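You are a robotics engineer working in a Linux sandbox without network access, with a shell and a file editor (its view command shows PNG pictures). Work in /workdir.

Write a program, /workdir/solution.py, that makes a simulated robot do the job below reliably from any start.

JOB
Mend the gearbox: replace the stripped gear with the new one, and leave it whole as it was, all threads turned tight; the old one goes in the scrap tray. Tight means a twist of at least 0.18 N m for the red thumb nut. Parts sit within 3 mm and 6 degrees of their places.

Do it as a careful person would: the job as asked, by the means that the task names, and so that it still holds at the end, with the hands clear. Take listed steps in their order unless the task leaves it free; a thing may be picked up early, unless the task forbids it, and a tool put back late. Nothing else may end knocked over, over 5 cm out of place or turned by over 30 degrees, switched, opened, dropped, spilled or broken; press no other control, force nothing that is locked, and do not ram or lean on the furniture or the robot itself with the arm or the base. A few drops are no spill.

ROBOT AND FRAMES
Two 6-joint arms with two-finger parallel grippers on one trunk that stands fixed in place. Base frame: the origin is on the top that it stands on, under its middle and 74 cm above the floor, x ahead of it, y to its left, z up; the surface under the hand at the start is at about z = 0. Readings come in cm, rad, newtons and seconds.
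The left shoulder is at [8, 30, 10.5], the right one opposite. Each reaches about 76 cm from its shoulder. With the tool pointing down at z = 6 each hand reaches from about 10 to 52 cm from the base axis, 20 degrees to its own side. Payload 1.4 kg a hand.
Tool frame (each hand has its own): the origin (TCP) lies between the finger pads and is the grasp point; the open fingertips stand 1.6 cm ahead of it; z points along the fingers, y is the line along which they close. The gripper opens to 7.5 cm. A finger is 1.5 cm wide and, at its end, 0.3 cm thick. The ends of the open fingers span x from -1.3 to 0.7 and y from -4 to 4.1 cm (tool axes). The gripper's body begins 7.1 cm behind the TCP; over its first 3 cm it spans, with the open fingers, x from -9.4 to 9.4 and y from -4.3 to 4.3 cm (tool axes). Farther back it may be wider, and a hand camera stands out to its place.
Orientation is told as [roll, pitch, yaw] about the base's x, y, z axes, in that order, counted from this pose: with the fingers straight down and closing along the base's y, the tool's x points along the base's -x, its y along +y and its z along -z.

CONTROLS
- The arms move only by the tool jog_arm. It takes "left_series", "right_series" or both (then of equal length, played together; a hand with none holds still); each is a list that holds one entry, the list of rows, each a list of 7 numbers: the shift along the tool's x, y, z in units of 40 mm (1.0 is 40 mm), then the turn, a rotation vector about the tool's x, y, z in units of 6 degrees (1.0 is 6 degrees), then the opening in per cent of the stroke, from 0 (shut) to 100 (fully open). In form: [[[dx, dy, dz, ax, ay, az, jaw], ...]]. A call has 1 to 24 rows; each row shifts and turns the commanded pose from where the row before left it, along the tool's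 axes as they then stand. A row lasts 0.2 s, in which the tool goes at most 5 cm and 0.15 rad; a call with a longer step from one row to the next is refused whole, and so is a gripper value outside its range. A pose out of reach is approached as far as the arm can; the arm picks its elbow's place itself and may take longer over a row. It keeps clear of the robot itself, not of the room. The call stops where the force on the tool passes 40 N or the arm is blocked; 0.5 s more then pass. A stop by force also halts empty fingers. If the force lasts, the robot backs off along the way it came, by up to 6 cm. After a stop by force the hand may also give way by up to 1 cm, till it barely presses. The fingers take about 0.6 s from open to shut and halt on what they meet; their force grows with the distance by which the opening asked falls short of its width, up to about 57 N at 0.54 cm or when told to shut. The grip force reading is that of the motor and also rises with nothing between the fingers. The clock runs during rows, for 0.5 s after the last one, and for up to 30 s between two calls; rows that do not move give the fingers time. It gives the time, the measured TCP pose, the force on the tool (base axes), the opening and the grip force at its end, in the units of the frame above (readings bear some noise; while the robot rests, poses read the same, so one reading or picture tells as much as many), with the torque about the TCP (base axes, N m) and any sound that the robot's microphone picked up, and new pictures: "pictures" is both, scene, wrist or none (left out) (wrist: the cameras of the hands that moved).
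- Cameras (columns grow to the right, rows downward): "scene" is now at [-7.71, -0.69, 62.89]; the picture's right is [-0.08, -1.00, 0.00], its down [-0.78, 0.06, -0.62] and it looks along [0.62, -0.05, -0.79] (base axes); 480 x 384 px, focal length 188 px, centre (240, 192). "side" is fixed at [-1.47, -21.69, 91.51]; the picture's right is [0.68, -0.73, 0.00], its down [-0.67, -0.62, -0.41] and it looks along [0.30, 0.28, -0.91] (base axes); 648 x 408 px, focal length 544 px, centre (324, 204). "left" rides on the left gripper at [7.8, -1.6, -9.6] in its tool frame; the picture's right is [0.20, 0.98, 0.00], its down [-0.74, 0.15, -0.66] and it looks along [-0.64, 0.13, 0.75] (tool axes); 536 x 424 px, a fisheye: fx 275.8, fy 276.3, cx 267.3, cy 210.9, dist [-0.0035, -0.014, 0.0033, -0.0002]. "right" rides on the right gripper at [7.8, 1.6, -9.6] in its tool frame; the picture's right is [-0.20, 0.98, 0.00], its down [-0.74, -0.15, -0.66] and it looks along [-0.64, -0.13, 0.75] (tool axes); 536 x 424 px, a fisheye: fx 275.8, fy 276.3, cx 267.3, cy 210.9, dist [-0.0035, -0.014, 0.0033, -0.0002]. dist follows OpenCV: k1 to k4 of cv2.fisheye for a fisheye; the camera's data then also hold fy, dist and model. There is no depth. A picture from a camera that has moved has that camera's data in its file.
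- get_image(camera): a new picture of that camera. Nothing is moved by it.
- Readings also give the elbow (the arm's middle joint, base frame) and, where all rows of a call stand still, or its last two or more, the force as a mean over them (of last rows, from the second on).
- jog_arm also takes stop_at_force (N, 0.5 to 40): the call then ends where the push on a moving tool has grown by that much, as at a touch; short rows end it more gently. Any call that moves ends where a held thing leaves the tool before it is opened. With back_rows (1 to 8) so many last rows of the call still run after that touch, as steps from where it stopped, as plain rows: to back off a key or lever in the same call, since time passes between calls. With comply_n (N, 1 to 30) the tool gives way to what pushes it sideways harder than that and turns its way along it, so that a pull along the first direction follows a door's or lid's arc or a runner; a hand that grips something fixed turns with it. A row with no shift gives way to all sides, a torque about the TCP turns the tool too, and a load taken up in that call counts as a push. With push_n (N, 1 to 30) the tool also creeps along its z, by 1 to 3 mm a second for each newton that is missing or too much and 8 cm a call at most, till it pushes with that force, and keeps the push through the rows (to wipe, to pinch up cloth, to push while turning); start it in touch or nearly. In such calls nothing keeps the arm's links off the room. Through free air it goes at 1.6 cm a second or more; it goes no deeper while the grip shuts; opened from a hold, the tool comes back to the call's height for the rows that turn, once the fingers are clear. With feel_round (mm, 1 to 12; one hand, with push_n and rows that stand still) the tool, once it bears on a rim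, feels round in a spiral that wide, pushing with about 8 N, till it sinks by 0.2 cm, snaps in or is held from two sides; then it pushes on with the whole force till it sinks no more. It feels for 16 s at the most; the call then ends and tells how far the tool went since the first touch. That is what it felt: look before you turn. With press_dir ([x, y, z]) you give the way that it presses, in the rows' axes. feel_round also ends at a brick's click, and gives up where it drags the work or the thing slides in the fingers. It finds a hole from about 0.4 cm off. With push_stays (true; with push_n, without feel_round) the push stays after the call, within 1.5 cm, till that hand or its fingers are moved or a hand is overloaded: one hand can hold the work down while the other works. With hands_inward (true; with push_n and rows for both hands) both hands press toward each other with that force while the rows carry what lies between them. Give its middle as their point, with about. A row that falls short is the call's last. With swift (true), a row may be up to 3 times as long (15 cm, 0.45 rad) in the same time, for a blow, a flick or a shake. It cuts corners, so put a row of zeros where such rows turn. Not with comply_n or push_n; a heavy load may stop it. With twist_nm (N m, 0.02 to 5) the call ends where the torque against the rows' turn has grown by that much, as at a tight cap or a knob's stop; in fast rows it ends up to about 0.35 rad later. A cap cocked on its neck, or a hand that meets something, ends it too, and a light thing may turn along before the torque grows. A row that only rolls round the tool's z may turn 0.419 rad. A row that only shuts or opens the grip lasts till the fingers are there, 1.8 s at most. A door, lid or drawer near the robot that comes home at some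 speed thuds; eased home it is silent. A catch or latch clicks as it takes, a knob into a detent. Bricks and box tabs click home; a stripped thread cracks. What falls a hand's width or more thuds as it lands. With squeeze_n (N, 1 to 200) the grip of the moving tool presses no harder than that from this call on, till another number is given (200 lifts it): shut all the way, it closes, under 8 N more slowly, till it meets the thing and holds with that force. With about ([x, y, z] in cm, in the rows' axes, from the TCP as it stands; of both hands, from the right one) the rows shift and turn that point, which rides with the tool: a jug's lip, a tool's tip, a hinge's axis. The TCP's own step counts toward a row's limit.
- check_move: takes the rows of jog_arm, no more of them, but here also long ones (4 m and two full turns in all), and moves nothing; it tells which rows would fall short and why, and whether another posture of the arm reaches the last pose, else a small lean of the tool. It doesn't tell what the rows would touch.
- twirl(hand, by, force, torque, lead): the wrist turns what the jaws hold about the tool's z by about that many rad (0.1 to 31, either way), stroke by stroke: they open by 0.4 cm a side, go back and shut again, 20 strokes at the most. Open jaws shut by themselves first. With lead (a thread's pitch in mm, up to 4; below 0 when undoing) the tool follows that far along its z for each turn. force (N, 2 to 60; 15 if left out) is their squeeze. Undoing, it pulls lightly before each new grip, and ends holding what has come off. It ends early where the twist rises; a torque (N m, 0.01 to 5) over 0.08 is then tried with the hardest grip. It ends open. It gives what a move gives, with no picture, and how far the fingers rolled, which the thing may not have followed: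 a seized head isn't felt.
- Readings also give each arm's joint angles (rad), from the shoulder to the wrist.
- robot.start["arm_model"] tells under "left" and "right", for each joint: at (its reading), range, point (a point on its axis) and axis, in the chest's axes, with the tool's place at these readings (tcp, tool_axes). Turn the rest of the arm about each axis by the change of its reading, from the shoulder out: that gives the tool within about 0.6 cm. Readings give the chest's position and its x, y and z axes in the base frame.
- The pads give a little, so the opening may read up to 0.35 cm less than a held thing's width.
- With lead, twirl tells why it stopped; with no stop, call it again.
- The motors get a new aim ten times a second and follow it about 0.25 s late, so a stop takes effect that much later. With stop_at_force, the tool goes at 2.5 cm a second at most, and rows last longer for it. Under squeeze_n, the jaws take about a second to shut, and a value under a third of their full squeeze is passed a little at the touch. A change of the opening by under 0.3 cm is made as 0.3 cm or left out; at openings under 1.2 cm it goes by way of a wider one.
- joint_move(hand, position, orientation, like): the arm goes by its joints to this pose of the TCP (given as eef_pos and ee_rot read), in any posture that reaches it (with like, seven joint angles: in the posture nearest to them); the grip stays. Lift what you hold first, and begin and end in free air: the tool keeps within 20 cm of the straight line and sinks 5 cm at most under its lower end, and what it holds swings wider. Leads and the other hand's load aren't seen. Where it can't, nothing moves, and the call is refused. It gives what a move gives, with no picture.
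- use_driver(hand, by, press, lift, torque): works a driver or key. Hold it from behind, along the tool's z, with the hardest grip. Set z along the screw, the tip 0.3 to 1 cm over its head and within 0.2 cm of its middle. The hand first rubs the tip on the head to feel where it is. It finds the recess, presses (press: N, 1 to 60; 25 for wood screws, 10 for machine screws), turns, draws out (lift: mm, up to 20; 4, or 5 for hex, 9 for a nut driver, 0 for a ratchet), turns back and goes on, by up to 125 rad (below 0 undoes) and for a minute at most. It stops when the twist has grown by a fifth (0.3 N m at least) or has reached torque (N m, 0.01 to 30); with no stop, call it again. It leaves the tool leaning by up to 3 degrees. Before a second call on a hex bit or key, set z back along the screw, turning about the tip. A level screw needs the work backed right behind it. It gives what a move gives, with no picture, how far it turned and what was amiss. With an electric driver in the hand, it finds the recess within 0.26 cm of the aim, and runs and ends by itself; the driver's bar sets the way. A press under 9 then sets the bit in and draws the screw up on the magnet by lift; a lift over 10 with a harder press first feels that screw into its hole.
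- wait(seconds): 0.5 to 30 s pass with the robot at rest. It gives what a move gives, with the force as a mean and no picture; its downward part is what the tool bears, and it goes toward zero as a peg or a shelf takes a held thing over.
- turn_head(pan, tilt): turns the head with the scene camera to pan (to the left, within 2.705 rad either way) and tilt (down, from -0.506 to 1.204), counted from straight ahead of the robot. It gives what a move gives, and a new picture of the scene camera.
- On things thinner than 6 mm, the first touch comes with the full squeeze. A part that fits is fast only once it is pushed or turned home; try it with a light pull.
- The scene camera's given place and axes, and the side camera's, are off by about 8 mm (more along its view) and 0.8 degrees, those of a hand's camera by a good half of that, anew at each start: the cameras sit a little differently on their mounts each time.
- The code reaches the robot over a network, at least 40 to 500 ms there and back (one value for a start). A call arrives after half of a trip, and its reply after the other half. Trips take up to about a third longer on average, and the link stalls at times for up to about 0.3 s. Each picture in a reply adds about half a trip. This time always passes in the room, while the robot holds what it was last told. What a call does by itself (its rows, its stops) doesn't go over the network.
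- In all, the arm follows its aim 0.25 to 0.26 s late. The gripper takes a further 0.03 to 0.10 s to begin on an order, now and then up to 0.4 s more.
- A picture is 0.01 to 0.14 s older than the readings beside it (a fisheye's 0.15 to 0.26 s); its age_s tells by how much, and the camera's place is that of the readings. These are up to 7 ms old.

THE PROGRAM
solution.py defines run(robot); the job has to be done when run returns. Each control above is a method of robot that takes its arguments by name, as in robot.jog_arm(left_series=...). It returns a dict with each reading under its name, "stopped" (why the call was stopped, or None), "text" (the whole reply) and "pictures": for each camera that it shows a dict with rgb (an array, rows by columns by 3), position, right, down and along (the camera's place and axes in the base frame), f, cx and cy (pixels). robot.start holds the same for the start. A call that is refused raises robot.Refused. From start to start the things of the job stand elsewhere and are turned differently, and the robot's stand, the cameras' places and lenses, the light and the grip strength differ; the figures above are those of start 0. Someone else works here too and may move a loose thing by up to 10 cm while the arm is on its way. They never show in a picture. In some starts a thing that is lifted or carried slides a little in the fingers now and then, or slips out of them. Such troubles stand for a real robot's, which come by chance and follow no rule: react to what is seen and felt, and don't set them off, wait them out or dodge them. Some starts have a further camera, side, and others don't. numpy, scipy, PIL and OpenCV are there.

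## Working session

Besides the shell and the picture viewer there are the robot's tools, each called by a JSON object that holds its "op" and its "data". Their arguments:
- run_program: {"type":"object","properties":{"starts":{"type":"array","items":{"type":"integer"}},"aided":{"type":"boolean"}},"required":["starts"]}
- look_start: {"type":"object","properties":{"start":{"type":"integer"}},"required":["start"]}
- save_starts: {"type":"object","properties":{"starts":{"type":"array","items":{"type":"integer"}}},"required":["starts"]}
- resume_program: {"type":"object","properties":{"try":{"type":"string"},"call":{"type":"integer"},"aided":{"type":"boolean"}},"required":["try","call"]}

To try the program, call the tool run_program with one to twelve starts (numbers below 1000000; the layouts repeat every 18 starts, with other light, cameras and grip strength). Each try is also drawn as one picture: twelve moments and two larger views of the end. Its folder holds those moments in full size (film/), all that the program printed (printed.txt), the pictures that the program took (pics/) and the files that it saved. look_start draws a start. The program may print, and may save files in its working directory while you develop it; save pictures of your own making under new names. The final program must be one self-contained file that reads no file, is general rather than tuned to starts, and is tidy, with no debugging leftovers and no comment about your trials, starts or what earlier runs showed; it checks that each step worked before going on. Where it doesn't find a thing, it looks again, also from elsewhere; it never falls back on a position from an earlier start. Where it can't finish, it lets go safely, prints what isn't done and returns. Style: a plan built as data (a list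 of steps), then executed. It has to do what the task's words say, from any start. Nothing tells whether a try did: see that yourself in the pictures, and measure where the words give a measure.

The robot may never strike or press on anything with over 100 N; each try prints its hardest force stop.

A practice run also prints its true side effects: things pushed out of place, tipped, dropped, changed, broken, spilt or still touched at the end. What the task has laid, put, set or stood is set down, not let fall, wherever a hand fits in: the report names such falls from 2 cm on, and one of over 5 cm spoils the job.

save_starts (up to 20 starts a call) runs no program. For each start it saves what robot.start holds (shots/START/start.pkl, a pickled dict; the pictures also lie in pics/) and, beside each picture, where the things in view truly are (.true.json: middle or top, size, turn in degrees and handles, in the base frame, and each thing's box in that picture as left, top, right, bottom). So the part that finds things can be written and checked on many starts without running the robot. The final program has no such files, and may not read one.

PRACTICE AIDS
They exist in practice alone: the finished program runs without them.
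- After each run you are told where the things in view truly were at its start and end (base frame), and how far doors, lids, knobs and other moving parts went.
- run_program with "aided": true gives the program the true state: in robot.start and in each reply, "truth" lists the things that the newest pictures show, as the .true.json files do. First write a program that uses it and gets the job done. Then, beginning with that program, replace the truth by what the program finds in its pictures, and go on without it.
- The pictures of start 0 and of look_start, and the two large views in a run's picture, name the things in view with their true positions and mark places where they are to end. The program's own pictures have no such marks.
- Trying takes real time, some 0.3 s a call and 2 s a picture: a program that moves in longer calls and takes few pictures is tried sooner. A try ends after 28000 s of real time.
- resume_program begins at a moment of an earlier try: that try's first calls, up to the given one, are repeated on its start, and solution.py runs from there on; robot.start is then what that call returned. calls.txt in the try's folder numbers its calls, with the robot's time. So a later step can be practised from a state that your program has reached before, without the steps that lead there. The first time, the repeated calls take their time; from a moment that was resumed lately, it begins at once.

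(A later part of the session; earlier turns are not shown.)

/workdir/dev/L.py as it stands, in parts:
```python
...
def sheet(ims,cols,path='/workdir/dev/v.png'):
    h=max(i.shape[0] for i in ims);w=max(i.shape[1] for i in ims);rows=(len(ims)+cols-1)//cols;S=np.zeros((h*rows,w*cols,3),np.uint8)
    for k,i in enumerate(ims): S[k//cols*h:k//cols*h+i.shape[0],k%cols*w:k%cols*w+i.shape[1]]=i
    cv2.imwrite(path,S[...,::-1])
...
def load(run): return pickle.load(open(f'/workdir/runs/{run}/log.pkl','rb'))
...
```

```bash
cd /workdir/src; cat dbg.py mk.py x3.py; cat ../dev/rep.py ../dev/show.py
```

```text
RESUME=None
class Log:
    def __init__(s,robot):
        s.old=[]
        if RESUME: s.old=pickle.load(open(f'/workdir/runs/{RESUME[0]}/log.pkl','rb'))[:RESUME[1]+1]
        s.start=s.old[0][2] if s.old else robot.start
        s.r=robot;s.log=[('start',{},s.start)];s.Refused=robot.Refused;s.notes=[];s.truth=s.start.get('truth') or []
        global LOG;LOG=s
    def __getattr__(s,n):
        f=getattr(s.r,n)
        def g(**k):
            if len(s.log)<len(s.old):
                m,k0,o=s.old[len(s.log)];assert m==n,('replay differs',len(s.log),m,n)
                for key in k0:
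                    if key.endswith('series'): assert np.shape(k0[key])==np.shape(k[key]) and np.allclose(k0[key],k[key],atol=0.02),('replay rows differ',len(s.log))
            else: o=f(**k)
            s.log.append((n,k,o))
            if o.get('pictures') and o.get('truth') is not None: s.truth=o['truth']
            for l in o.get('text','').split('\n'):
                if any(w in l for w in ('sound','heard','microphone')): note('SOUND',l)
            return o
        return g
    def save(s): pickle.dump(s.log,open('log.pkl','wb'));open('notes.txt','w').write('\n'.join(s.notes)+'\n')
LOG=None
def _f(a):
    if isinstance(a,(float,np.floating)): return f'{a:.2f}'
    if isinstance(a,(np.ndarray,list,tuple)): return '['+' '.join(_f(x) for x in a)+']'
    return str(a)
def note(*a):
    t=' '.join(map(_f,a))
    if LOG is None: print(t)
    else: LOG.notes.append(f'[{len(LOG.log)-1}] '+t)
def truths(n): return [t for t in LOG.truth if n in t['name'] and 'centre' in t]
def tr(*names): return [(t['name'][:9],t['centre'],t['yaw'],t['tilt']) for n in names for t in truths(n)]
def v6(T):
    v=to_vector(T);return np.r_[v[:3],np.degrees(v[3:])]
def sheet(ims,cols,path='/workdir/dev/v.png'):
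    h=max(i.shape[0] for i in ims);w=max(i.shape[1] for i in ims);rows=(len(ims)+cols-1)//cols;S=np.zeros((h*rows,w*cols,3),np.uint8)
    for k,i in enumerate(ims): S[k//cols*h:k//cols*h+i.shape[0],k%cols*w:k%cols*w+i.shape[1]]=i
    cv2.imwrite(path,S[...,::-1])
def drawfit(pic,f,z=3,box=None):
    edges,pixels,weight,miss,inv=f.dbg;P=pic.pixels(apply(f.pose,edges[:,:3]))
    if box is None: lo=np.maximum(P[inv].min(0)-12,0).astype(int);hi=(P[inv].max(0)+12).astype(int)
    else: lo,hi=np.array(box[:2]),np.array(box[2:])
    im=cv2.resize(pic.rgb[lo[1]:hi[1],lo[0]:hi[0]],None,fx=z,fy=z,interpolation=cv2.INTER_CUBIC)
    for p,w,r,v in zip(P-lo,weight,miss,inv):
        if v: cv2.circle(im,tuple(int(round(x*16)) for x in (p+.5)*z-.5),16,(0,255,0) if w>0 and abs(r)<0.8 else (0,255,255),-1,cv2.LINE_AA,4)
    return im
def keep(hand,picture):
    if LOG: LOG.log[-1][2]['dbg']=dict(side=hand.side,pose=picture.pose,mount=hand.mount,width=picture.width,tool=hand.tool(),free=np.packbits(picture.free))
def load(run): return pickle.load(open(f'/workdir/runs/{run}/log.pkl','rb'))
def getpic(L,i):
    o=L[i][2];d=o['dbg'];p=Picture(o['pictures'][d['side']]);p.pose=d['pose'];p.width=d['width'];p.tool=d['tool'];p.truth=o.get('truth');p.free=np.unpackbits(d['free'])[:p.free.size].reshape(p.free.shape);return p
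import sys,glob,os
# mk.py [main.py] [resume_run call]   |   mk.py final
os.chdir('/workdir/src');a=sys.argv[1:]
parts=sorted(glob.glob('[a-h]_*.py'));lib=''.join(open(p).read() for p in parts)
if a and a[0]=='final':
    t=lib+open('z_main.py').read()
    open('../solution.py','w').write(''.join(l for l in t.splitlines(True) if not l.rstrip().endswith('#D')))
else:
    lib+=open('dbg.py').read();open('/workdir/dev/L.py','w').write(lib)
    if a: open('../solution.py','w').write(lib+open(a[0]).read()+(f"\nRESUME=('{a[1]}',{a[2]})\n" if len(a)>1 else ''))
def run(robot):
    r=Log(robot)
    try: main(r)
    finally: r.save()
def see_case(a,G,nuts,cov,reaches=(8,5,3,2,2)):
    p=a.look();f=Fit(p,G,case_model(nuts,cov),[2,2,2,.15,.15,.15],reaches);note('case',f.count,f.share,v6(inverse(G)@f.pose));return f.pose,p
def calib(a,G,s):
    c=G[:3,3];views=[];pics=[]
    a.move(pointing_down(30,-27*s,14,.5*s))
    for d,y in (([3,-6*s,12],50),([1,-3*s,13],20),([3,-1*s,11],-10)):
        a.move(pointing_down(*(c+d),np.radians(y*s)));G2,p=see_case(a,G,(1,-1),True,(30,20,14,10,6,4,3,2,2));views.append((a.joints(),inverse(p.pose)@G2));pics.append(p)
    note('mount',a.fit_mount(pics));a.fit_offset(views,G);return a.tool()@a.mount@views[-1][1]
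def q6yaw(a,p,q6):
    """yaw at which joint 6 reads q6 with the tool down at p"""
    sg=1 if a.side=='right' else -1;d=p[:2]-a.chain.foot;y=np.arctan2(d[1],d[0])
    for i in range(4):
        q=a.exact(pointing_down(*p,y));y-=sg*(q6*sg-q[5])*(.8 if i==0 else 1)
    return y
def st(a,p,*x): note((a.tool()[:3,3]-p),'q6',a.joints()[5],'lag',np.degrees(to_vector(inverse(a.pose_at(a.aim))@a.tool())[5]),'F',a.reading('force'),'Tz',a.reading('ft_torque')[2],'w',a.reading('width'),*x)

def tp(t,z): return upright(*t['centre'][:2],z,np.radians(t['yaw']))
class J: pass
def goto(a,T,z=None):
    p=a.pose_at(a.goal);z=z or max(p[2,3],T[2,3])
    if z>p[2,3]+.2: a.move(raised(p,z-p[2,3]),1.5)
    a.move(raised(T,z-T[2,3]))
    if z>T[2,3]+.2: a.move(T,1.5)
def case(a,big=False):
    a.G,p=see_case(a,a.G,J.nuts,J.cov,(20,14,10,6,4,3,2,2) if big else (8,5,3,2,2));return p
def unscrew(a,s):
    p=apply(a.G,[8.4*s,0,7.8]);y0,y1,ym=[q6yaw(a,p,q) for q in (1.8,-1.8,0)]
    a.grip(4);goto(a,pointing_down(*p+[0,0,2],y0));case(a,1);p=apply(a.G,[8.4*s,0,7.8]);a.move(pointing_down(*p,y0),.6)
    for i in range(14):
        up=min(.063*i,.6);a.settle(pointing_down(*p+[0,0,up],y0),.12,1);a.grip(0,25);a.roll(y0-y1)
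        if i>=9:
            T=a.pose_at(a.goal);a.move(raised(T,1.0));F=a.force();st(a,p,'pull',F)
            if F[2]>-3: break
            a.move(T)
        a.grip(3.7);a.roll(y1-y0)
    a.grip(0,200);J.nuts=tuple(n for n in J.nuts if n!=s)
def put(a,T,name,op):
    goto(a,raised(T,1.5));a.look();a.move(raised(T,-.3),.4);note('put',name,a.force(),a.tool()[:3,3]-T[:3,3],a.reading('width'));a.look();a.grip(op);a.look();note(tr(name));a.move(raised(T,4),1);a.look();note(tr(name))
def pick(a,T,op,name,z=11):
    a.grip(op);goto(a,raised(T,5),max(z,T[2,3]+5));a.look();a.move(raised(T,1.5),1.2);a.look();a.move(T,.5);a.settle(T,.07,4);a.look();note('pick',name,a.grip(0,200),tr(name));a.look()
def press(a,T,clear,name):
    a.move(raised(T,clear+.8),1);a.settle(raised(T,clear+.3),.05);case(a);note('above',a.tool()[:3,3]-T[:3,3],tr(name,'case'))
    a.move(raised(T,-.8),.25);F=a.force();e=a.tool()[:3,3]-T[:3,3];case(a);note('pressed',e,F,tr(name,'case'));return e[2]
def main(r):
    link=Link(r);G=tp(truths('gearbox case')[0],0);new=tp(truths('new gear')[0],.4);scrap=tp(truths('scrap tray')[0],.4)
    R,Lh=Hand(link,'right'),Hand(link,'left');J.nuts=(1,-1);J.cov=True;gy=yaw_of(G)
    rest=lambda a,s:goto(a,pointing_down(28,-30*s,14,0),14)
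    spots={1:np.array([34,-28,2.5]),-1:np.array([14,12,2.1])}
    for a,s in ((R,1),(Lh,-1)):
        a.G=calib(a,G,s);unscrew(a,s);a.move(raised(a.pose_at(a.goal),1.5));a.look();p=spots[s];y=q6yaw(a,p,0)
        put(a,pointing_down(*p,y),'nut',4.2);rest(a,s)
    a=R;cy=gy+np.pi;goto(a,a.G@pose((0,0,12.5))@pointing_down(0,0,0,np.pi));case(a,1);C=pointing_down(0,0,2.45,np.pi)
    pick(a,a.G@pose((0,0,5.2))@C,3,'cover');a.move(a.G@pose((0,0,5.2+2.5))@C,.4);J.cov=False;case(a);note(tr('cover','case'))
    park=upright(G[0,3]+(13.5 if G[0,3]<22 else -15),G[1,3]-2,0,-np.pi/2);put(a,park@C,'cover',3);rest(a,1)
    a=Lh;K=lambda y:pointing_down(0,0,2.7,y);goto(a,a.G@pose((-1.16,0,7))@K(0));case(a,1);S=a.G@pose((-1.16,0,2.72))
    pick(a,S@K(0),3,'stripped');a.move(raised(S@K(0),4.2),.4);case(a);note(tr('gear'))
    put(a,pointing_down(*scrap[:2,3],3.1,q6yaw(a,scrap[:3,3]+[0,0,3],0)),'stripped',3);rest(a,-1)
    a=R;dG=a.G@inverse(G);T=pointing_down(*new[:2,3],3.1,.5);pick(a,T,3.5,'new');H=inverse(a.tool())@new
    a.move(raised(T,7),1);a.look();goto(a,a.G@pose((-1.16,0,7.2))@K(np.pi));case(a,1);note(tr('gear'))
    J.a=a;J.K=K
    after(a,K,H,C,park,spots,R,Lh,rest)
def after(a,K,H,C,park,spots,R,Lh,rest):
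    new=np.radians(truths('new gear')[0]['yaw']);S=a.G@pose((-1.16,0,2.72));gy=np.radians(truths('gearbox case')[0]['yaw'])
    d=wrap(gy+np.radians(8.2)-new,2*np.pi/22);note('phase',np.degrees(d));T=S@K(np.pi+d)
    e=press(a,T,2.4,'new')
    for w in (.12,-.24,.12):
        if e<.2: break
        a.roll(w,.04);a.force();e=a.tool()[2,3]-T[2,3];note('wiggle',e,a.reading('mean force'));case(a);note(tr('gear'))
    a.move(raised(T,-.2),.3);a.grip(3);a.move(raised(T,5),1);case(a);note(tr('gear'))
    pick(a,park@C,3,'cover');a.move(raised(park@C,8),1);a.look();T=a.G@pose((0,0,5.2))@C;goto(a,raised(T,3));case(a,1);T=a.G@pose((0,0,5.2))@C
    e=press(a,T,1.2,'cover');a.move(raised(T,-.2),.3);a.grip(3);J.cov=True;a.move(raised(T,4),1);case(a);note(tr('cover','case'))

# offline replay of solution.py against a logged run; re-saves the log with fresh dbg info
import sys,os,pickle
run=sys.argv[1];g={};exec(open('/workdir/solution.py').read(),g)
n=len(pickle.load(open(f'/workdir/runs/{run}/log.pkl','rb')))-1;g['RESUME']=(run,int(sys.argv[2]) if len(sys.argv)>2 else n)
class End(BaseException): pass
class R:
    class Refused(Exception): pass
    def __getattr__(s,k):
        def f(**a): raise End()
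        return f
os.makedirs('/workdir/runs/rep',exist_ok=True);os.chdir('/workdir/runs/rep')
try: g['run'](R())
except End: print('end of log')
from L import *
import sys,os
# show.py run cols idx[:x0,y0,x1,y1[,zoom]] ...
if os.path.exists('v.png'): os.remove('v.png')
L=pickle.load(open(f'/workdir/runs/{sys.argv[1]}/log.pkl','rb'));ims=[];has=[i for i,l in enumerate(L) if l[2].get('pictures')];c0=None
for a in sys.argv[3:]:
    i,*c=a.split(':');i=min(has,key=lambda j:abs(j-int(i)));im=list(L[i][2]['pictures'].values())[0]['rgb']
    c=c0=c if c!=[''] else c0
    if c:
        c=list(map(float,c[0].split(',')));z=c[4] if len(c)>4 else 1;c=list(map(int,c));im=cv2.resize(im[c[1]:c[3],c[0]:c[2]],None,fx=z,fy=z,interpolation=cv2.INTER_CUBIC)
    im=im.copy();cv2.putText(im,str(i),(3,14),0,.5,(255,255,0),1);ims.append(im)
sheet(ims,int(sys.argv[2]))
```

```bash
cd /workdir; cat src/x4.py src/x2.py; ls runs; cat runs/012*/notes.txt | cut -c1-220 | head -150
```

```text
def run(robot):
    r=Log(robot)
    try: main(r)
    finally: r.save()
def see_case(a,G,nuts,cov,reaches=(8,5,3,2,2)):
    p=a.look();f=Fit(p,G,case_model(nuts,cov),[2,2,2,.15,.15,.15],reaches);note('case',f.count,f.share,v6(inverse(G)@f.pose));return f.pose,p
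def calib(a,G,s):
    c=G[:3,3];views=[];pics=[]
    a.move(pointing_down(30,-27*s,14,.5*s))
    for d,y in (([3,-6*s,12],50),([1,-3*s,13],20),([3,-1*s,11],-10)):
        a.move(pointing_down(*(c+d),np.radians(y*s)));G2,p=see_case(a,G,(1,-1),True,(30,20,14,10,6,4,3,2,2));views.append((a.joints(),inverse(p.pose)@G2));pics.append(p)
    note('mount',a.fit_mount(pics));a.fit_offset(views,G);return a.tool()@a.mount@views[-1][1]
def q6yaw(a,p,q6):
    """yaw at which joint 6 reads q6 with the tool down at p"""
    sg=1 if a.side=='right' else -1;d=p[:2]-a.chain.foot;y=np.arctan2(d[1],d[0])
    for i in range(4):
        q=a.exact(pointing_down(*p,y));y-=sg*(q6*sg-q[5])*(.8 if i==0 else 1)
    return y
def st(a,p,*x): note((a.tool()[:3,3]-p),'q6',a.joints()[5],'lag',np.degrees(to_vector(inverse(a.pose_at(a.aim))@a.tool())[5]),'F',a.reading('force'),'Tz',a.reading('ft_torque')[2],'w',a.reading('width'),*x)

def chk(a,Ts):
    Ts=[a.chain.forward(a.aim)]+Ts;steps=[to_vector(inverse(x)@y) for x,y in zip(Ts,Ts[1:])]
    return a.link.call('check_move',right_series=[[[*map(float,np.r_[s[:3]/4,np.degrees(s[3:])/6]),a.jaw] for s in steps]])
def main(r):
    import re
    link=Link(r);a=Hand(link,'right');a.move(pointing_down(26,-15,12,.6));a.grip(4)
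    o=chk(a,[pointing_down(20,-15,4,.8),pointing_down(8,-15,2,1.4),pointing_down(20,-15,4,.8)]);note(o.keys(),o['text'])
    o=chk(a,[pointing_down(20,-15,4,.8)]);note(o['text'])
    for z in (2,7.8):
      for q6 in (-1.8,-.9,0,.9,1.8):
        out=[]
        for y in (-30,-22,-16,-10,-5,0,5):
            xs=[x for x in np.arange(26,3,-1.) if np.hypot(x-6,y+30)>8]
            try: Ts=[pointing_down(x,y,z,q6yaw(a,np.array([x,y,z]),q6)) for x in xs]
            except Exception: out.append((y,'?'));continue
            t=chk(a,Ts)['text'];m=re.search(r'row (\d+)',t);out.append((y,int(xs[int(m.group(1))-1]),'b' if 'body' in t else 'o') if m else (y,'-'))
        note(z,q6,out)
def run(robot):
    r=Log(robot)
    try: main(r)
    finally: r.save()
def see_case(a,G,nuts,cov,reaches=(8,5,3,2,2)):
    p=a.look();f=Fit(p,G,case_model(nuts,cov),[2,2,2,.15,.15,.15],reaches);note('case',f.count,f.share,v6(inverse(G)@f.pose));return f.pose,p
def calib(a,G,s):
    c=G[:3,3];views=[];pics=[]
    a.move(pointing_down(30,-27*s,14,.5*s))
    for d,y in (([3,-6*s,12],50),([1,-3*s,13],20),([3,-1*s,11],-10)):
        a.move(pointing_down(*(c+d),np.radians(y*s)));G2,p=see_case(a,G,(1,-1),True,(30,20,14,10,6,4,3,2,2));views.append((a.joints(),inverse(p.pose)@G2));pics.append(p)
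    note('mount',a.fit_mount(pics));a.fit_offset(views,G);return a.tool()@a.mount@views[-1][1]
def q6yaw(a,p,q6):
    """yaw at which joint 6 reads q6 with the tool down at p"""
    sg=1 if a.side=='right' else -1;d=p[:2]-a.chain.foot;y=np.arctan2(d[1],d[0])
    for i in range(4):
        q=a.exact(pointing_down(*p,y));y-=sg*(q6*sg-q[5])*(.8 if i==0 else 1)
    return y
def st(a,p,*x): note((a.tool()[:3,3]-p),'q6',a.joints()[5],'lag',np.degrees(to_vector(inverse(a.pose_at(a.aim))@a.tool())[5]),'F',a.reading('force'),'Tz',a.reading('ft_torque')[2],'w',a.reading('width'),*x)
def main(r):
    link=Link(r);g=truths('gearbox case')[0];G=upright(*g['centre'][:2],0,np.radians(g['yaw']))
    a=Hand(link,'right');s=1;G=calib(a,G,s)
    p=apply(G,[8.4*s,0,7.7]);y0,y1=q6yaw(a,p,1.8),q6yaw(a,p,-1.8);ym=q6yaw(a,p,0);note('yaws',np.degrees([y0,ym,y1]))
    a.grip(4);a.move(pointing_down(*p+[0,0,2],ym));G,_=see_case(a,G,(1,-1),True);p=apply(G,[8.4*s,0,7.7])
    a.move(pointing_down(*p+[0,0,2],y0));a.move(pointing_down(*p,y0),.6)
    for i in range(14):
        up=min(.063*i,.6);a.settle(pointing_down(*p+[0,0,up],y0),.1,2);a.grip(0,25 if i==0 else 12);a.roll(y0-y1);a.look();st(a,p,tr('nut')[-1:])
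        if i>=8:
            z=a.tool()[2,3];T=a.pose_at(a.goal);a.move(raised(T,1.0));F=a.force();st(a,p,'pull',F)
            if F[2]>-3: break
            a.move(T)
        a.grip(3.7);a.roll(y1-y0)
    a.move(pointing_down(*p+[0,0,2.5],y1));a.look();a.move(pointing_down(*p+[0,0,2.5],ym));G,_=see_case(a,G,(-1,),True);note(tr('nut','case'),a.tool()[:3,3]);p=apply(G,[8.4*s,0,7.7])
    a.move(pointing_down(*p+[0,0,1.2],y1));a.settle(pointing_down(*p+[0,0,1.0],y1));a.look();note(tr('nut','case'),a.tool()[:3,3])
    H=pose((0,0,2.17))@FINGERS_DOWN
    def both(tag):
        nonlocal G,H
        pic=a.look();G=Fit(pic,G,case_model((1,-1),True),[2,2,2,.15,.15,.15],(8,5,3,2,2)).pose
        f=Fit(pic,a.tool()@H,nut_model,[.3,.3,.3,.05,.05,.001],(8,5,3,2,2));H=inverse(a.tool())@f.pose;N=inverse(G)@f.pose
        note(tag,f.share,'nut',N[:3,3]-[8.4,0,0],np.degrees(N[:2,2]).round(1),'H',H[:3,3],tr('nut')[-1][1:],tr('case')[0][1:3]);return N
    def at(dx,dy,z,yaw):
        T=G@upright(8.4+dx,dy,z);T=T@upright(0,0,0,yaw-yaw_of(T@inverse(H)));return T@inverse(H)
    for dx,dy in ((0,0),(.15,0),(0,.25),(-.35,0),(0,0)):
        both('above');a.settle(at(dx,dy,6.7,y1),.05);both(f'== {dx} {dy}')
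        a.move(at(dx,dy,5.7,y1),.25);note('F',a.force());both('pressed')
        a.roll(y1-y0,.2);st(a,p);both('rolled')
        a.move(at(dx,dy,7.3,y0),.5);F=a.force();note('pull',F)
        if F[2]<-3:
            a.move(at(0,0,6.4,y0),.5)
            if (dx,dy)==(0,0) and 'done' in dir(): break
            done=1;a.roll(y0-y1);a.move(at(0,0,7.3,y1),.5);F=a.force();note('pull2',F)
            if F[2]<-3:
                a.move(at(0,0,6.4,y1),.5);a.grip(3.7);a.roll(y1-y0);a.grip(0,12);a.roll(y0-y1);a.move(at(0,0,7.3,y1),.5);note('pull3',a.force())
        else: a.move(at(0,0,7.3,y1))
    for i in range(12):
        a.grip(3.7);a.roll(y0-y1);a.settle(pointing_down(*p+[0,0,.5-.06*i],y1),.1,2);a.grip(0,12)
        stop=a.roll(y1-y0,.2,twist_nm=.1);st(a,p,stop);both('run')
        if stop: break
    a.grip(3.7);a.move(pointing_down(*p,ym));a.settle(pointing_down(*p,ym),.1,2);a.grip(0,200);both('tight0')
    for i in range(14):
        a.roll(.03);a.link.call('wait',seconds=.6);st(a,p)
        if i%2: both('t')
    a.grip(3.7);a.move(pointing_down(*p+[0,0,4],ym))
002_start1
003_start0
004_start1
004_start13
004_start16
005_start1
006_start1
007_start1
008_start1
009_start1
010_start1
011_start1
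012_start1
rep
[4] case 192 0.94 [-0.15 0.17 1.10 -1.58 1.05 0.54]
[7] case 241 0.92 [0.06 0.04 1.11 -1.56 1.21 0.59]
[10] case 233 0.88 [0.28 0.12 1.07 -1.10 0.92 0.09]
[10] mount 0.98
[10] right offset [0.30 -0.10 0.20 -0.60 1.60 0.30] [0.47 -0.11 0.01] 1.07
[15] case 202 0.98 [0.08 -0.20 -0.11 -0.02 -0.14 0.14]
[16] right settle 0 [-0.01 -0.04 0.15] [-0.10 -0.10 0.40]
[21] right settle 1 [0.25 0.20 -0.08] [0.20 -0.30 0.10]
[26] right settle 1 [0.20 0.07 0.04] [0.10 -0.10 -0.10]
[31] right settle 1 [0.16 0.21 0.00] [0.50 -0.30 0.20]
[35] right settle 0 [-0.06 0.03 -0.18] [0.10 0.30 -0.60]
[40] right settle 1 [0.01 -0.01 0.01] [0.10 -0.20 0.10]
[45] right settle 1 [0.19 0.02 0.02] [0.00 -0.10 -0.20]
[50] right settle 1 [0.07 0.01 -0.01] [0.00 -0.10 0.20]
[55] right settle 1 [0.12 0.10 -0.10] [-0.00 -0.20 0.20]
[60] right settle 1 [0.02 0.03 0.11] [-0.10 -0.10 0.30]
[64] [-0.16 0.04 1.70] q6 -1.79 lag 0.47 F [-0.50 -0.10 -0.10] Tz -0.03 w 2.48 pull [-0.06 -0.01 -0.73]
[75] put nut [-0.21 0.09 0.44] [-0.14 -0.07 -0.37] 2.48
[80] [[red thumb [20.50 5.20 6.40] -86.00 0] [red thumb [33.50 -27.80 1.10] -176.00 0]]
[83] [[red thumb [20.50 5.20 6.40] -86.00 0] [red thumb [33.50 -27.80 1.10] -176.00 0]]
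[89] case 186 0.85 [-0.12 0.40 -0.18 0.51 -0.53 -2.91]
[92] case 241 0.86 [-0.28 0.08 -0.11 0.27 -0.48 -3.05]
[95] case 276 0.98 [-0.40 -0.20 -0.14 0.02 -0.24 -2.56]
[95] mount 0.98
[95] left offset [-0.20 0.00 0.40 0.30 0.40 0.90] [0.02 -0.08 -0.03] 0.94
[101] case 194 0.91 [0.42 -0.18 0.16 0.53 -0.63 -0.09]
[102] left settle 0 [0.11 0.03 0.07] [0.10 -0.20 0.20]
[107] left settle 1 [0.12 -0.12 0.07] [-0.10 -0.00 0.70]
[112] left settle 1 [-0.06 -0.00 0.06] [0.20 -0.00 -0.10]
[117] left settle 1 [-0.05 0.13 0.03] [0.00 -0.20 0.00]
[122] left settle 1 [0.02 0.00 -0.10] [-0.40 0.60 0.20]
[127] left settle 1 [0.12 -0.08 -0.05] [-0.40 -0.40 0.30]
[132] left settle 1 [-0.00 -0.16 -0.01] [-0.10 0.00 0.00]
[137] left settle 1 [0.11 -0.02 0.12] [0.20 0.30 0.30]
[142] left settle 1 [0.03 -0.17 -0.06] [-0.20 -0.20 -0.10]
[147] left settle 1 [0.01 -0.08 0.06] [0.20 -0.30 -0.30]
[151] [0.01 -0.13 1.59] q6 1.82 lag 0.37 F [0.60 -0.40 -0.10] Tz -0.02 w 2.48 pull [0.50 -0.27 -0.07]
[161] put nut [-0.29 -0.32 3.79] [-0.03 0.11 -0.26] 2.48
[166] [[red thumb [14.00 12.30 0.70] -154.00 0] [red thumb [33.50 -27.80 1.10] -176.00 0]]
[169] [[red thumb [14.00 12.30 0.70] -154.00 0] [red thumb [33.50 -27.80 1.10] -176.00 0]]
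[175] case 281 0.91 [-0.35 0.18 0.29 0.16 0.57 0.34]
[185] right settle 1 [-0.03 0.04 0.03] [0.20 0.60 0.00]
[188] pick cover 1.15 [[gearbox c [21.00 -3.30 6.40] -86.00 0]]
[193] case 258 0.91 [0.05 -0.07 0.07 -0.14 0.00 -0.10]
[193] [[gearbox c [21.20 -3.10 8.70] -86.00 0] [gearbox c [21.00 -3.20 3.20] -86.00 0]]
[199] put cover [-0.42 1.18 3.45] [0.06 0.03 0.01] 1.15
[204] [[gearbox c [34.20 -5.20 1.20] -91.00 0]]
[207] [[gearbox c [34.20 -5.20 1.20] -91.00 0]]
[213] case 193 0.76 [0.00 0.17 0.01 0.10 0.19 -0.27]
[227] left settle 4 [0.01 -0.05 0.03] [-0.10 -0.30 0.20]
[230] pick stripped 1.66 [[stripped  [21.10 -2.00 3.90] -78.00 0]]
[235] case 193 0.74 [-0.13 0.06 0.02 -0.08 0.08 0.19]
[235] [[gearbox c [21.00 -3.20 3.20] -86.00 0] [small gea [20.70 1.60 3.90] -86.00 0] [large gea [21.30 -6.90 3.90] -86.00 0] [new gear [26.20 -25.40 1.60] -78.00 0] [gearbox c [34.20 -5.20 1.20] -91.00 0] [stripped  [21
[241] put stripped [0.47 -0.35 5.08] [0.09 0.13 -0.16] 1.66
[246] [[stripped  [24.20 23.30 1.60] -10.00 0]]
[249] [[stripped  [24.20 23.30 1.60] -10.00 0]]
[264] right settle 4 [-0.04 -0.02 0.06] [0.60 0.40 -0.20]
[267] pick new 1.58 [[new gear [26.20 -25.40 1.60] -78.00 0]]
[275] case 250 0.91 [-0.03 -0.02 0.00 0.04 0.26 0.15]
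[275] [[gearbox c [21.00 -3.20 3.20] -86.00 0] [small gea [20.70 1.60 3.90] -86.00 0] [large gea [21.30 -6.90 3.90] -86.00 0] [new gear [20.90 -1.90 8.50] -16.00 1] [gearbox c [34.20 -5.20 1.20] -91.00 0] [stripped  [24.
[275] phase 3.65
[284] right settle 8 [0.01 0.06 -0.09] [0.40 0.10 0.20]
[286] case 243 0.93 [0.04 0.03 -0.00 -0.08 -0.08 -0.25]
[286] above [-0.01 -0.06 2.79] [[new gear [20.90 -2.00 6.70] -12.00 1] [gearbox c [21.00 -3.20 3.20] -86.00 0]]
[290] case 221 0.96 [-0.06 -0.05 -0.04 0.10 0.17 0.04]
[290] pressed [-0.06 -0.03 -0.01] [0.01 0.02 6.27] [[new gear [20.90 -2.00 3.90] -12.00 1] [gearbox c [21.00 -3.20 3.20] -86.00 0]]
[295] case 249 0.93 [0.05 0.02 0.06 -0.18 -0.03 0.06]
[295] [[gearbox c [21.00 -3.20 3.20] -86.00 0] [small gea [20.70 1.60 3.90] -86.00 0] [large gea [21.30 -6.90 3.90] -86.00 0] [new gear [20.90 -2.00 3.90] -12.00 0] [gearbox c [34.20 -5.20 1.20] -91.00 0] [stripped  [24.
[309] right settle 4 [0.11 0.09 0.05] [0.10 -0.40 0.10]
[312] pick cover 1.15 [[gearbox c [34.20 -5.20 1.20] -91.00 0]]
[321] case 258 0.92 [-0.12 0.01 -0.06 0.19 -0.15 0.04]
[330] right settle 8 [0.01 -0.06 -0.00] [-0.10 0.50 0.70]
[332] case 244 0.88 [0.05 0.04 0.02 -0.01 -0.09 -0.11]
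[332] above [-0.01 0.07 1.51] [[gearbox c [21.00 -2.90 8.00] -87.00 1] [gearbox c [21.00 -3.20 3.20] -86.00 0]]
[336] case 227 0.87 [-0.09 -0.09 -0.06 0.07 0.11 0.20]
[336] pressed [-0.13 -0.00 -0.21] [1.12 0.99 5.84] [[gearbox c [21.00 -3.10 6.40] -87.00 1] [gearbox c [21.00 -3.20 3.20] -86.00 0]]
[341] case 252 0.88 [0.11 0.07 0.06 0.01 -0.10 -0.11]
[341] [[gearbox c [21.00 -3.10 6.40] -87.00 0] [gearbox c [21.00 -3.20 3.20] -86.00 0]]
```

View /workdir/start0/pics/000_scene.png

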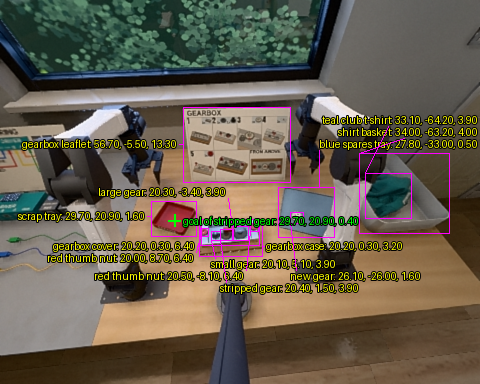

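View /workdir/dev/scenes0.png

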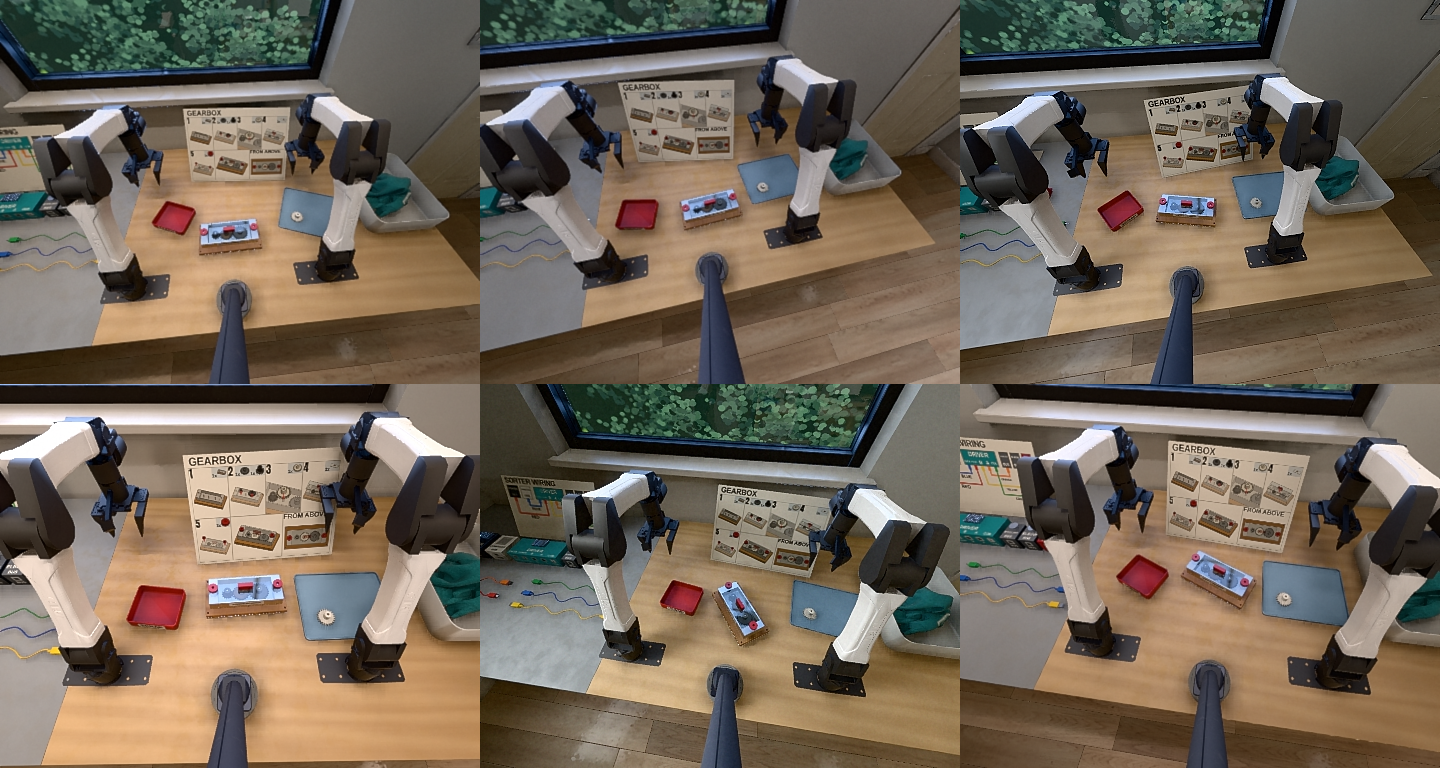

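```bash
cd /workdir/dev; cat > /tmp/a.py <<'E'
import pickle,numpy as np
TR=pickle.load(open('TR.pkl','rb'))
print(type(TR), list(TR.keys())[:3] if isinstance(TR,dict) else len(TR))
x=TR[0];print(type(x)); print(x if not isinstance(x,dict) else {k:(v) for k,v in list(x.items())[:3]})
E
python3 /tmp/a.py | cut -c1-1500; cat lay.py; python3 lay.py 2>/dev/null | head -30
```

```text
<class 'dict'> [0, 1, 2]
<class 'dict'>
{'gearbox case': {'name': 'gearbox case', 'centre': [20.2, 0.3, 3.2], 'size': [21.6, 11.2, 6.4], 'yaw': -89.0, 'tilt': 0, 'foot_top_z': [0.0, 6.4], 'box': [243, 198, 377, 323]}, 'small gear': {'name': 'small gear', 'centre': [20.1, 5.1, 3.9], 'size': [3.2, 3.1, 2.4], 'yaw': -89.0, 'tilt': 0, 'foot_top_z': [2.7, 5.1], 'box': [280, 228, 298, 245]}, 'large gear': {'name': 'large gear', 'centre': [20.3, -3.4, 3.9], 'size': [5.6, 5.5, 2.4], 'yaw': -89.0, 'tilt': 0, 'foot_top_z': [2.7, 5.1], 'box': [309, 252, 341, 283]}}
import json,pickle,glob,sys
for s in map(int,sys.argv[1:]):
    st=pickle.load(open(f'shots/{s}/start.pkl','rb'))
    seen={}
    for f in sorted(glob.glob(f'shots/{s}/pics/*.true.json')):
        for t in json.load(open(f))['things']:
            if 'centre' in t: seen[(t['name'],tuple(t['centre']))]=t
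    print('==',s,list(st['pictures']),st['head pan, tilt'],st['left_eef_pos'],st['right_eef_pos'],st['chest position'], 'f',st['pictures']['scene']['f'],st['pictures']['left']['f'], st['pictures']['scene']['position'])
    oth=[]
    for (n,c),t in seen.items():
        if any(k in n for k in ['gear','nut','tray']): print('   ',n,c,t['size'],t['yaw'],t['foot_top_z'])
        else: oth.append((n,c))
    print('    others',oth)
```

```bash
cd /workdir/dev; cat > /tmp/a.py <<'E'
from L import *
s=pickle.load(open('../shots/0/start.pkl','rb'))
im=s['pictures']['side']['rgb'];print(im.shape)
ims=[]
for k in (3,12):
    s=pickle.load(open(f'../shots/{k}/start.pkl','rb'))
    for c in ('left','right'): ims.append(s['pictures'][c]['rgb'])
sheet(ims,2)
E
cp /tmp/a.py t0.py; python3 t0.py
```

```text
(408, 648, 3)
```

```bash
cd /workdir/dev; cat > t0.py <<'E'
from L import *
import json,glob
for s in range(18):
    seen={}
    for f in sorted(glob.glob(f'../shots/{s}/pics/*.true.json')):
        for t in json.load(open(f))['things']:
            if 'centre' in t: seen[t['name']]=t
    o=''
    for n,k in (('gearbox case','G'),('new gear','N'),('scrap tray','S'),('blue spares tray','B'),('gearbox leaflet','L'),('shirt basket','K')):
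        t=seen.get(n)
        if t: o+=f" {k}({t['centre'][0]:.0f},{t['centre'][1]:.0f},{t['yaw']:.0f})"
    print(s,o,[n[:12] for n in seen if not any(w in n for w in ('gear','nut','tray','shirt'))][:4] if s<2 else '')
E
python3 t0.py
```

```text
0  G(20,0,-89) N(26,-26,-102) S(30,21,-113) B(28,-33,-110) L(57,-6,-94) K(34,-63,180) ['green plug', 'blue plug']
1  G(21,-3,-86) N(26,-25,-78) S(24,23,-101) B(31,-31,-86) L(56,2,-99) K(34,-63,180) ['green plug', 'blue plug', 'yellow plug']
2  G(26,-2,-102) N(26,-29,-82) S(28,22,-55) B(30,-35,-90) L(55,-13,-82) K(34,-63,180) 
3  G(25,-3,-86) N(19,-24,-80) S(22,21,-97) B(23,-30,-88) L(48,-9,-85) K(29,-63,180) 
4  G(24,-2,-147) N(27,-27,-91) S(26,19,-100) B(30,-34,-99) L(55,-10,-96) K(34,-63,180) 
5  G(31,0,-115) N(26,-20,-83) S(28,24,-115) B(30,-26,-92) K(34,-58,180) 
6  G(16,-5,-116) N(23,-29,-81) S(28,19,-122) B(27,-35,-89) L(54,5,-105) K(34,-63,180) 
7  G(21,-5,-115) N(23,-26,-79) S(27,20,-101) B(27,-31,-87) L(55,5,-90) K(34,-63,180) 
8  G(33,-4,-82) N(24,-29,-86) S(28,18,-96) B(27,-35,-94) L(53,-4,-89) K(34,-63,180) 
9  G(19,-4,-111) N(26,-27,-81) S(29,17,-90) B(30,-33,-89) L(57,0,-93) K(34,-63,180) 
10  G(28,-4,-108) N(24,-30,-78) S(24,21,-72) B(29,-35,-86) L(52,5,-95) K(34,-63,180) 
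11  G(25,3,-96) N(25,-22,-92) S(24,28,-121) B(28,-28,-101) L(56,-6,-78) K(34,-58,180) 
12  G(33,-1,-74) N(24,-24,-72) S(32,21,-105) B(28,-29,-80) L(56,-14,-91) K(34,-63,180) 
13  G(34,-7,-98) N(26,-28,-83) S(31,19,-59) B(30,-34,-91) L(56,-8,-92) K(34,-63,180) 
14  G(22,-7,-95) N(25,-28,-78) S(27,20,-78) B(30,-33,-86) L(55,-10,-84) K(34,-63,180) 
15  G(28,-2,-129) N(23,-26,-81) S(28,22,-58) B(27,-32,-89) L(58,-10,-81) K(34,-63,180) 
16  G(12,-8,-94) N(25,-28,-78) S(26,17,-101) B(29,-34,-86) L(56,7,-107) K(34,-63,180) 
17  G(20,-3,-32) N(27,-23,-84) S(29,19,-95) B(30,-29,-92) L(56,-0,-92) K(34,-63,180) 
```

View /workdir/dev/v.png

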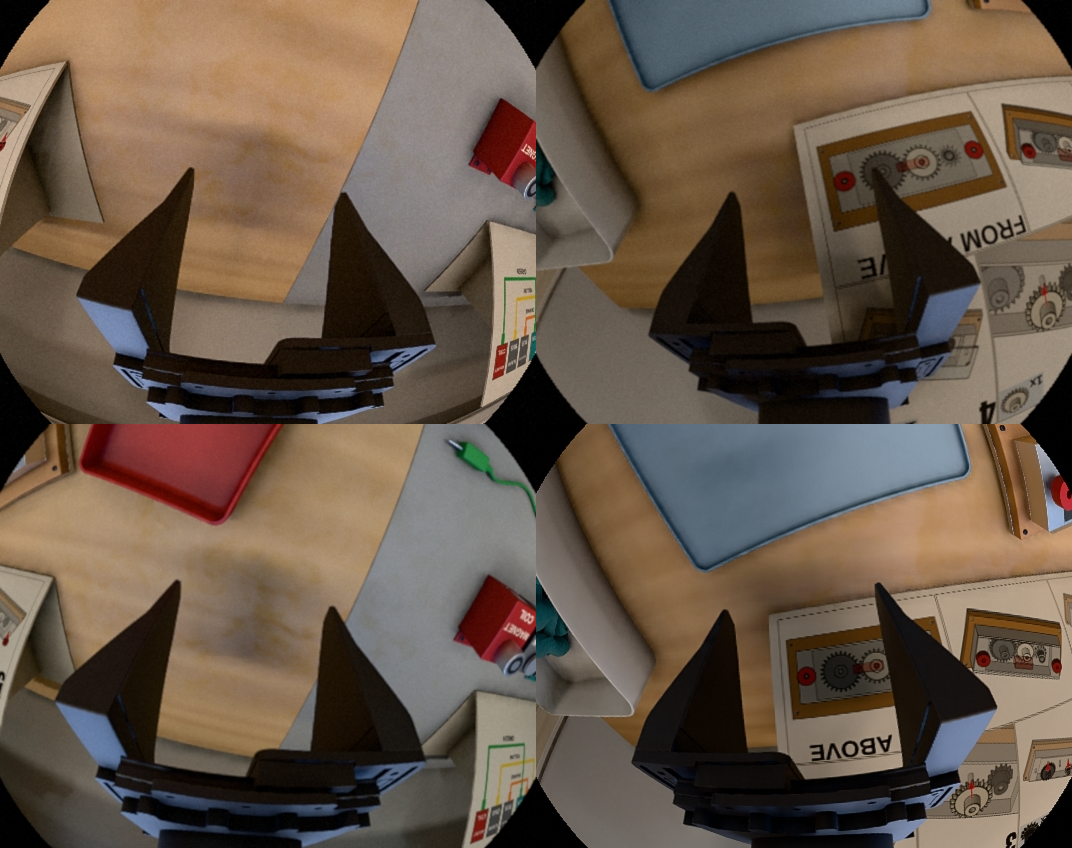

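```bash
cd /workdir/dev; cat > t0.py <<'E'
from L import *
ims=[]
s=pickle.load(open(f'../shots/3/start.pkl','rb'))
im=s['pictures']['scene']['rgb'][60:190,175:350];ims.append(cv2.resize(im,None,fx=5,fy=5,interpolation=cv2.INTER_CUBIC))
im=s['pictures']['right']['rgb'][60:424,250:536][::-1,::-1];ims.append(cv2.resize(im,None,fx=2,fy=2,interpolation=cv2.INTER_CUBIC))
sheet(ims,2)
E
python3 t0.py
```

```text
(no output)
```

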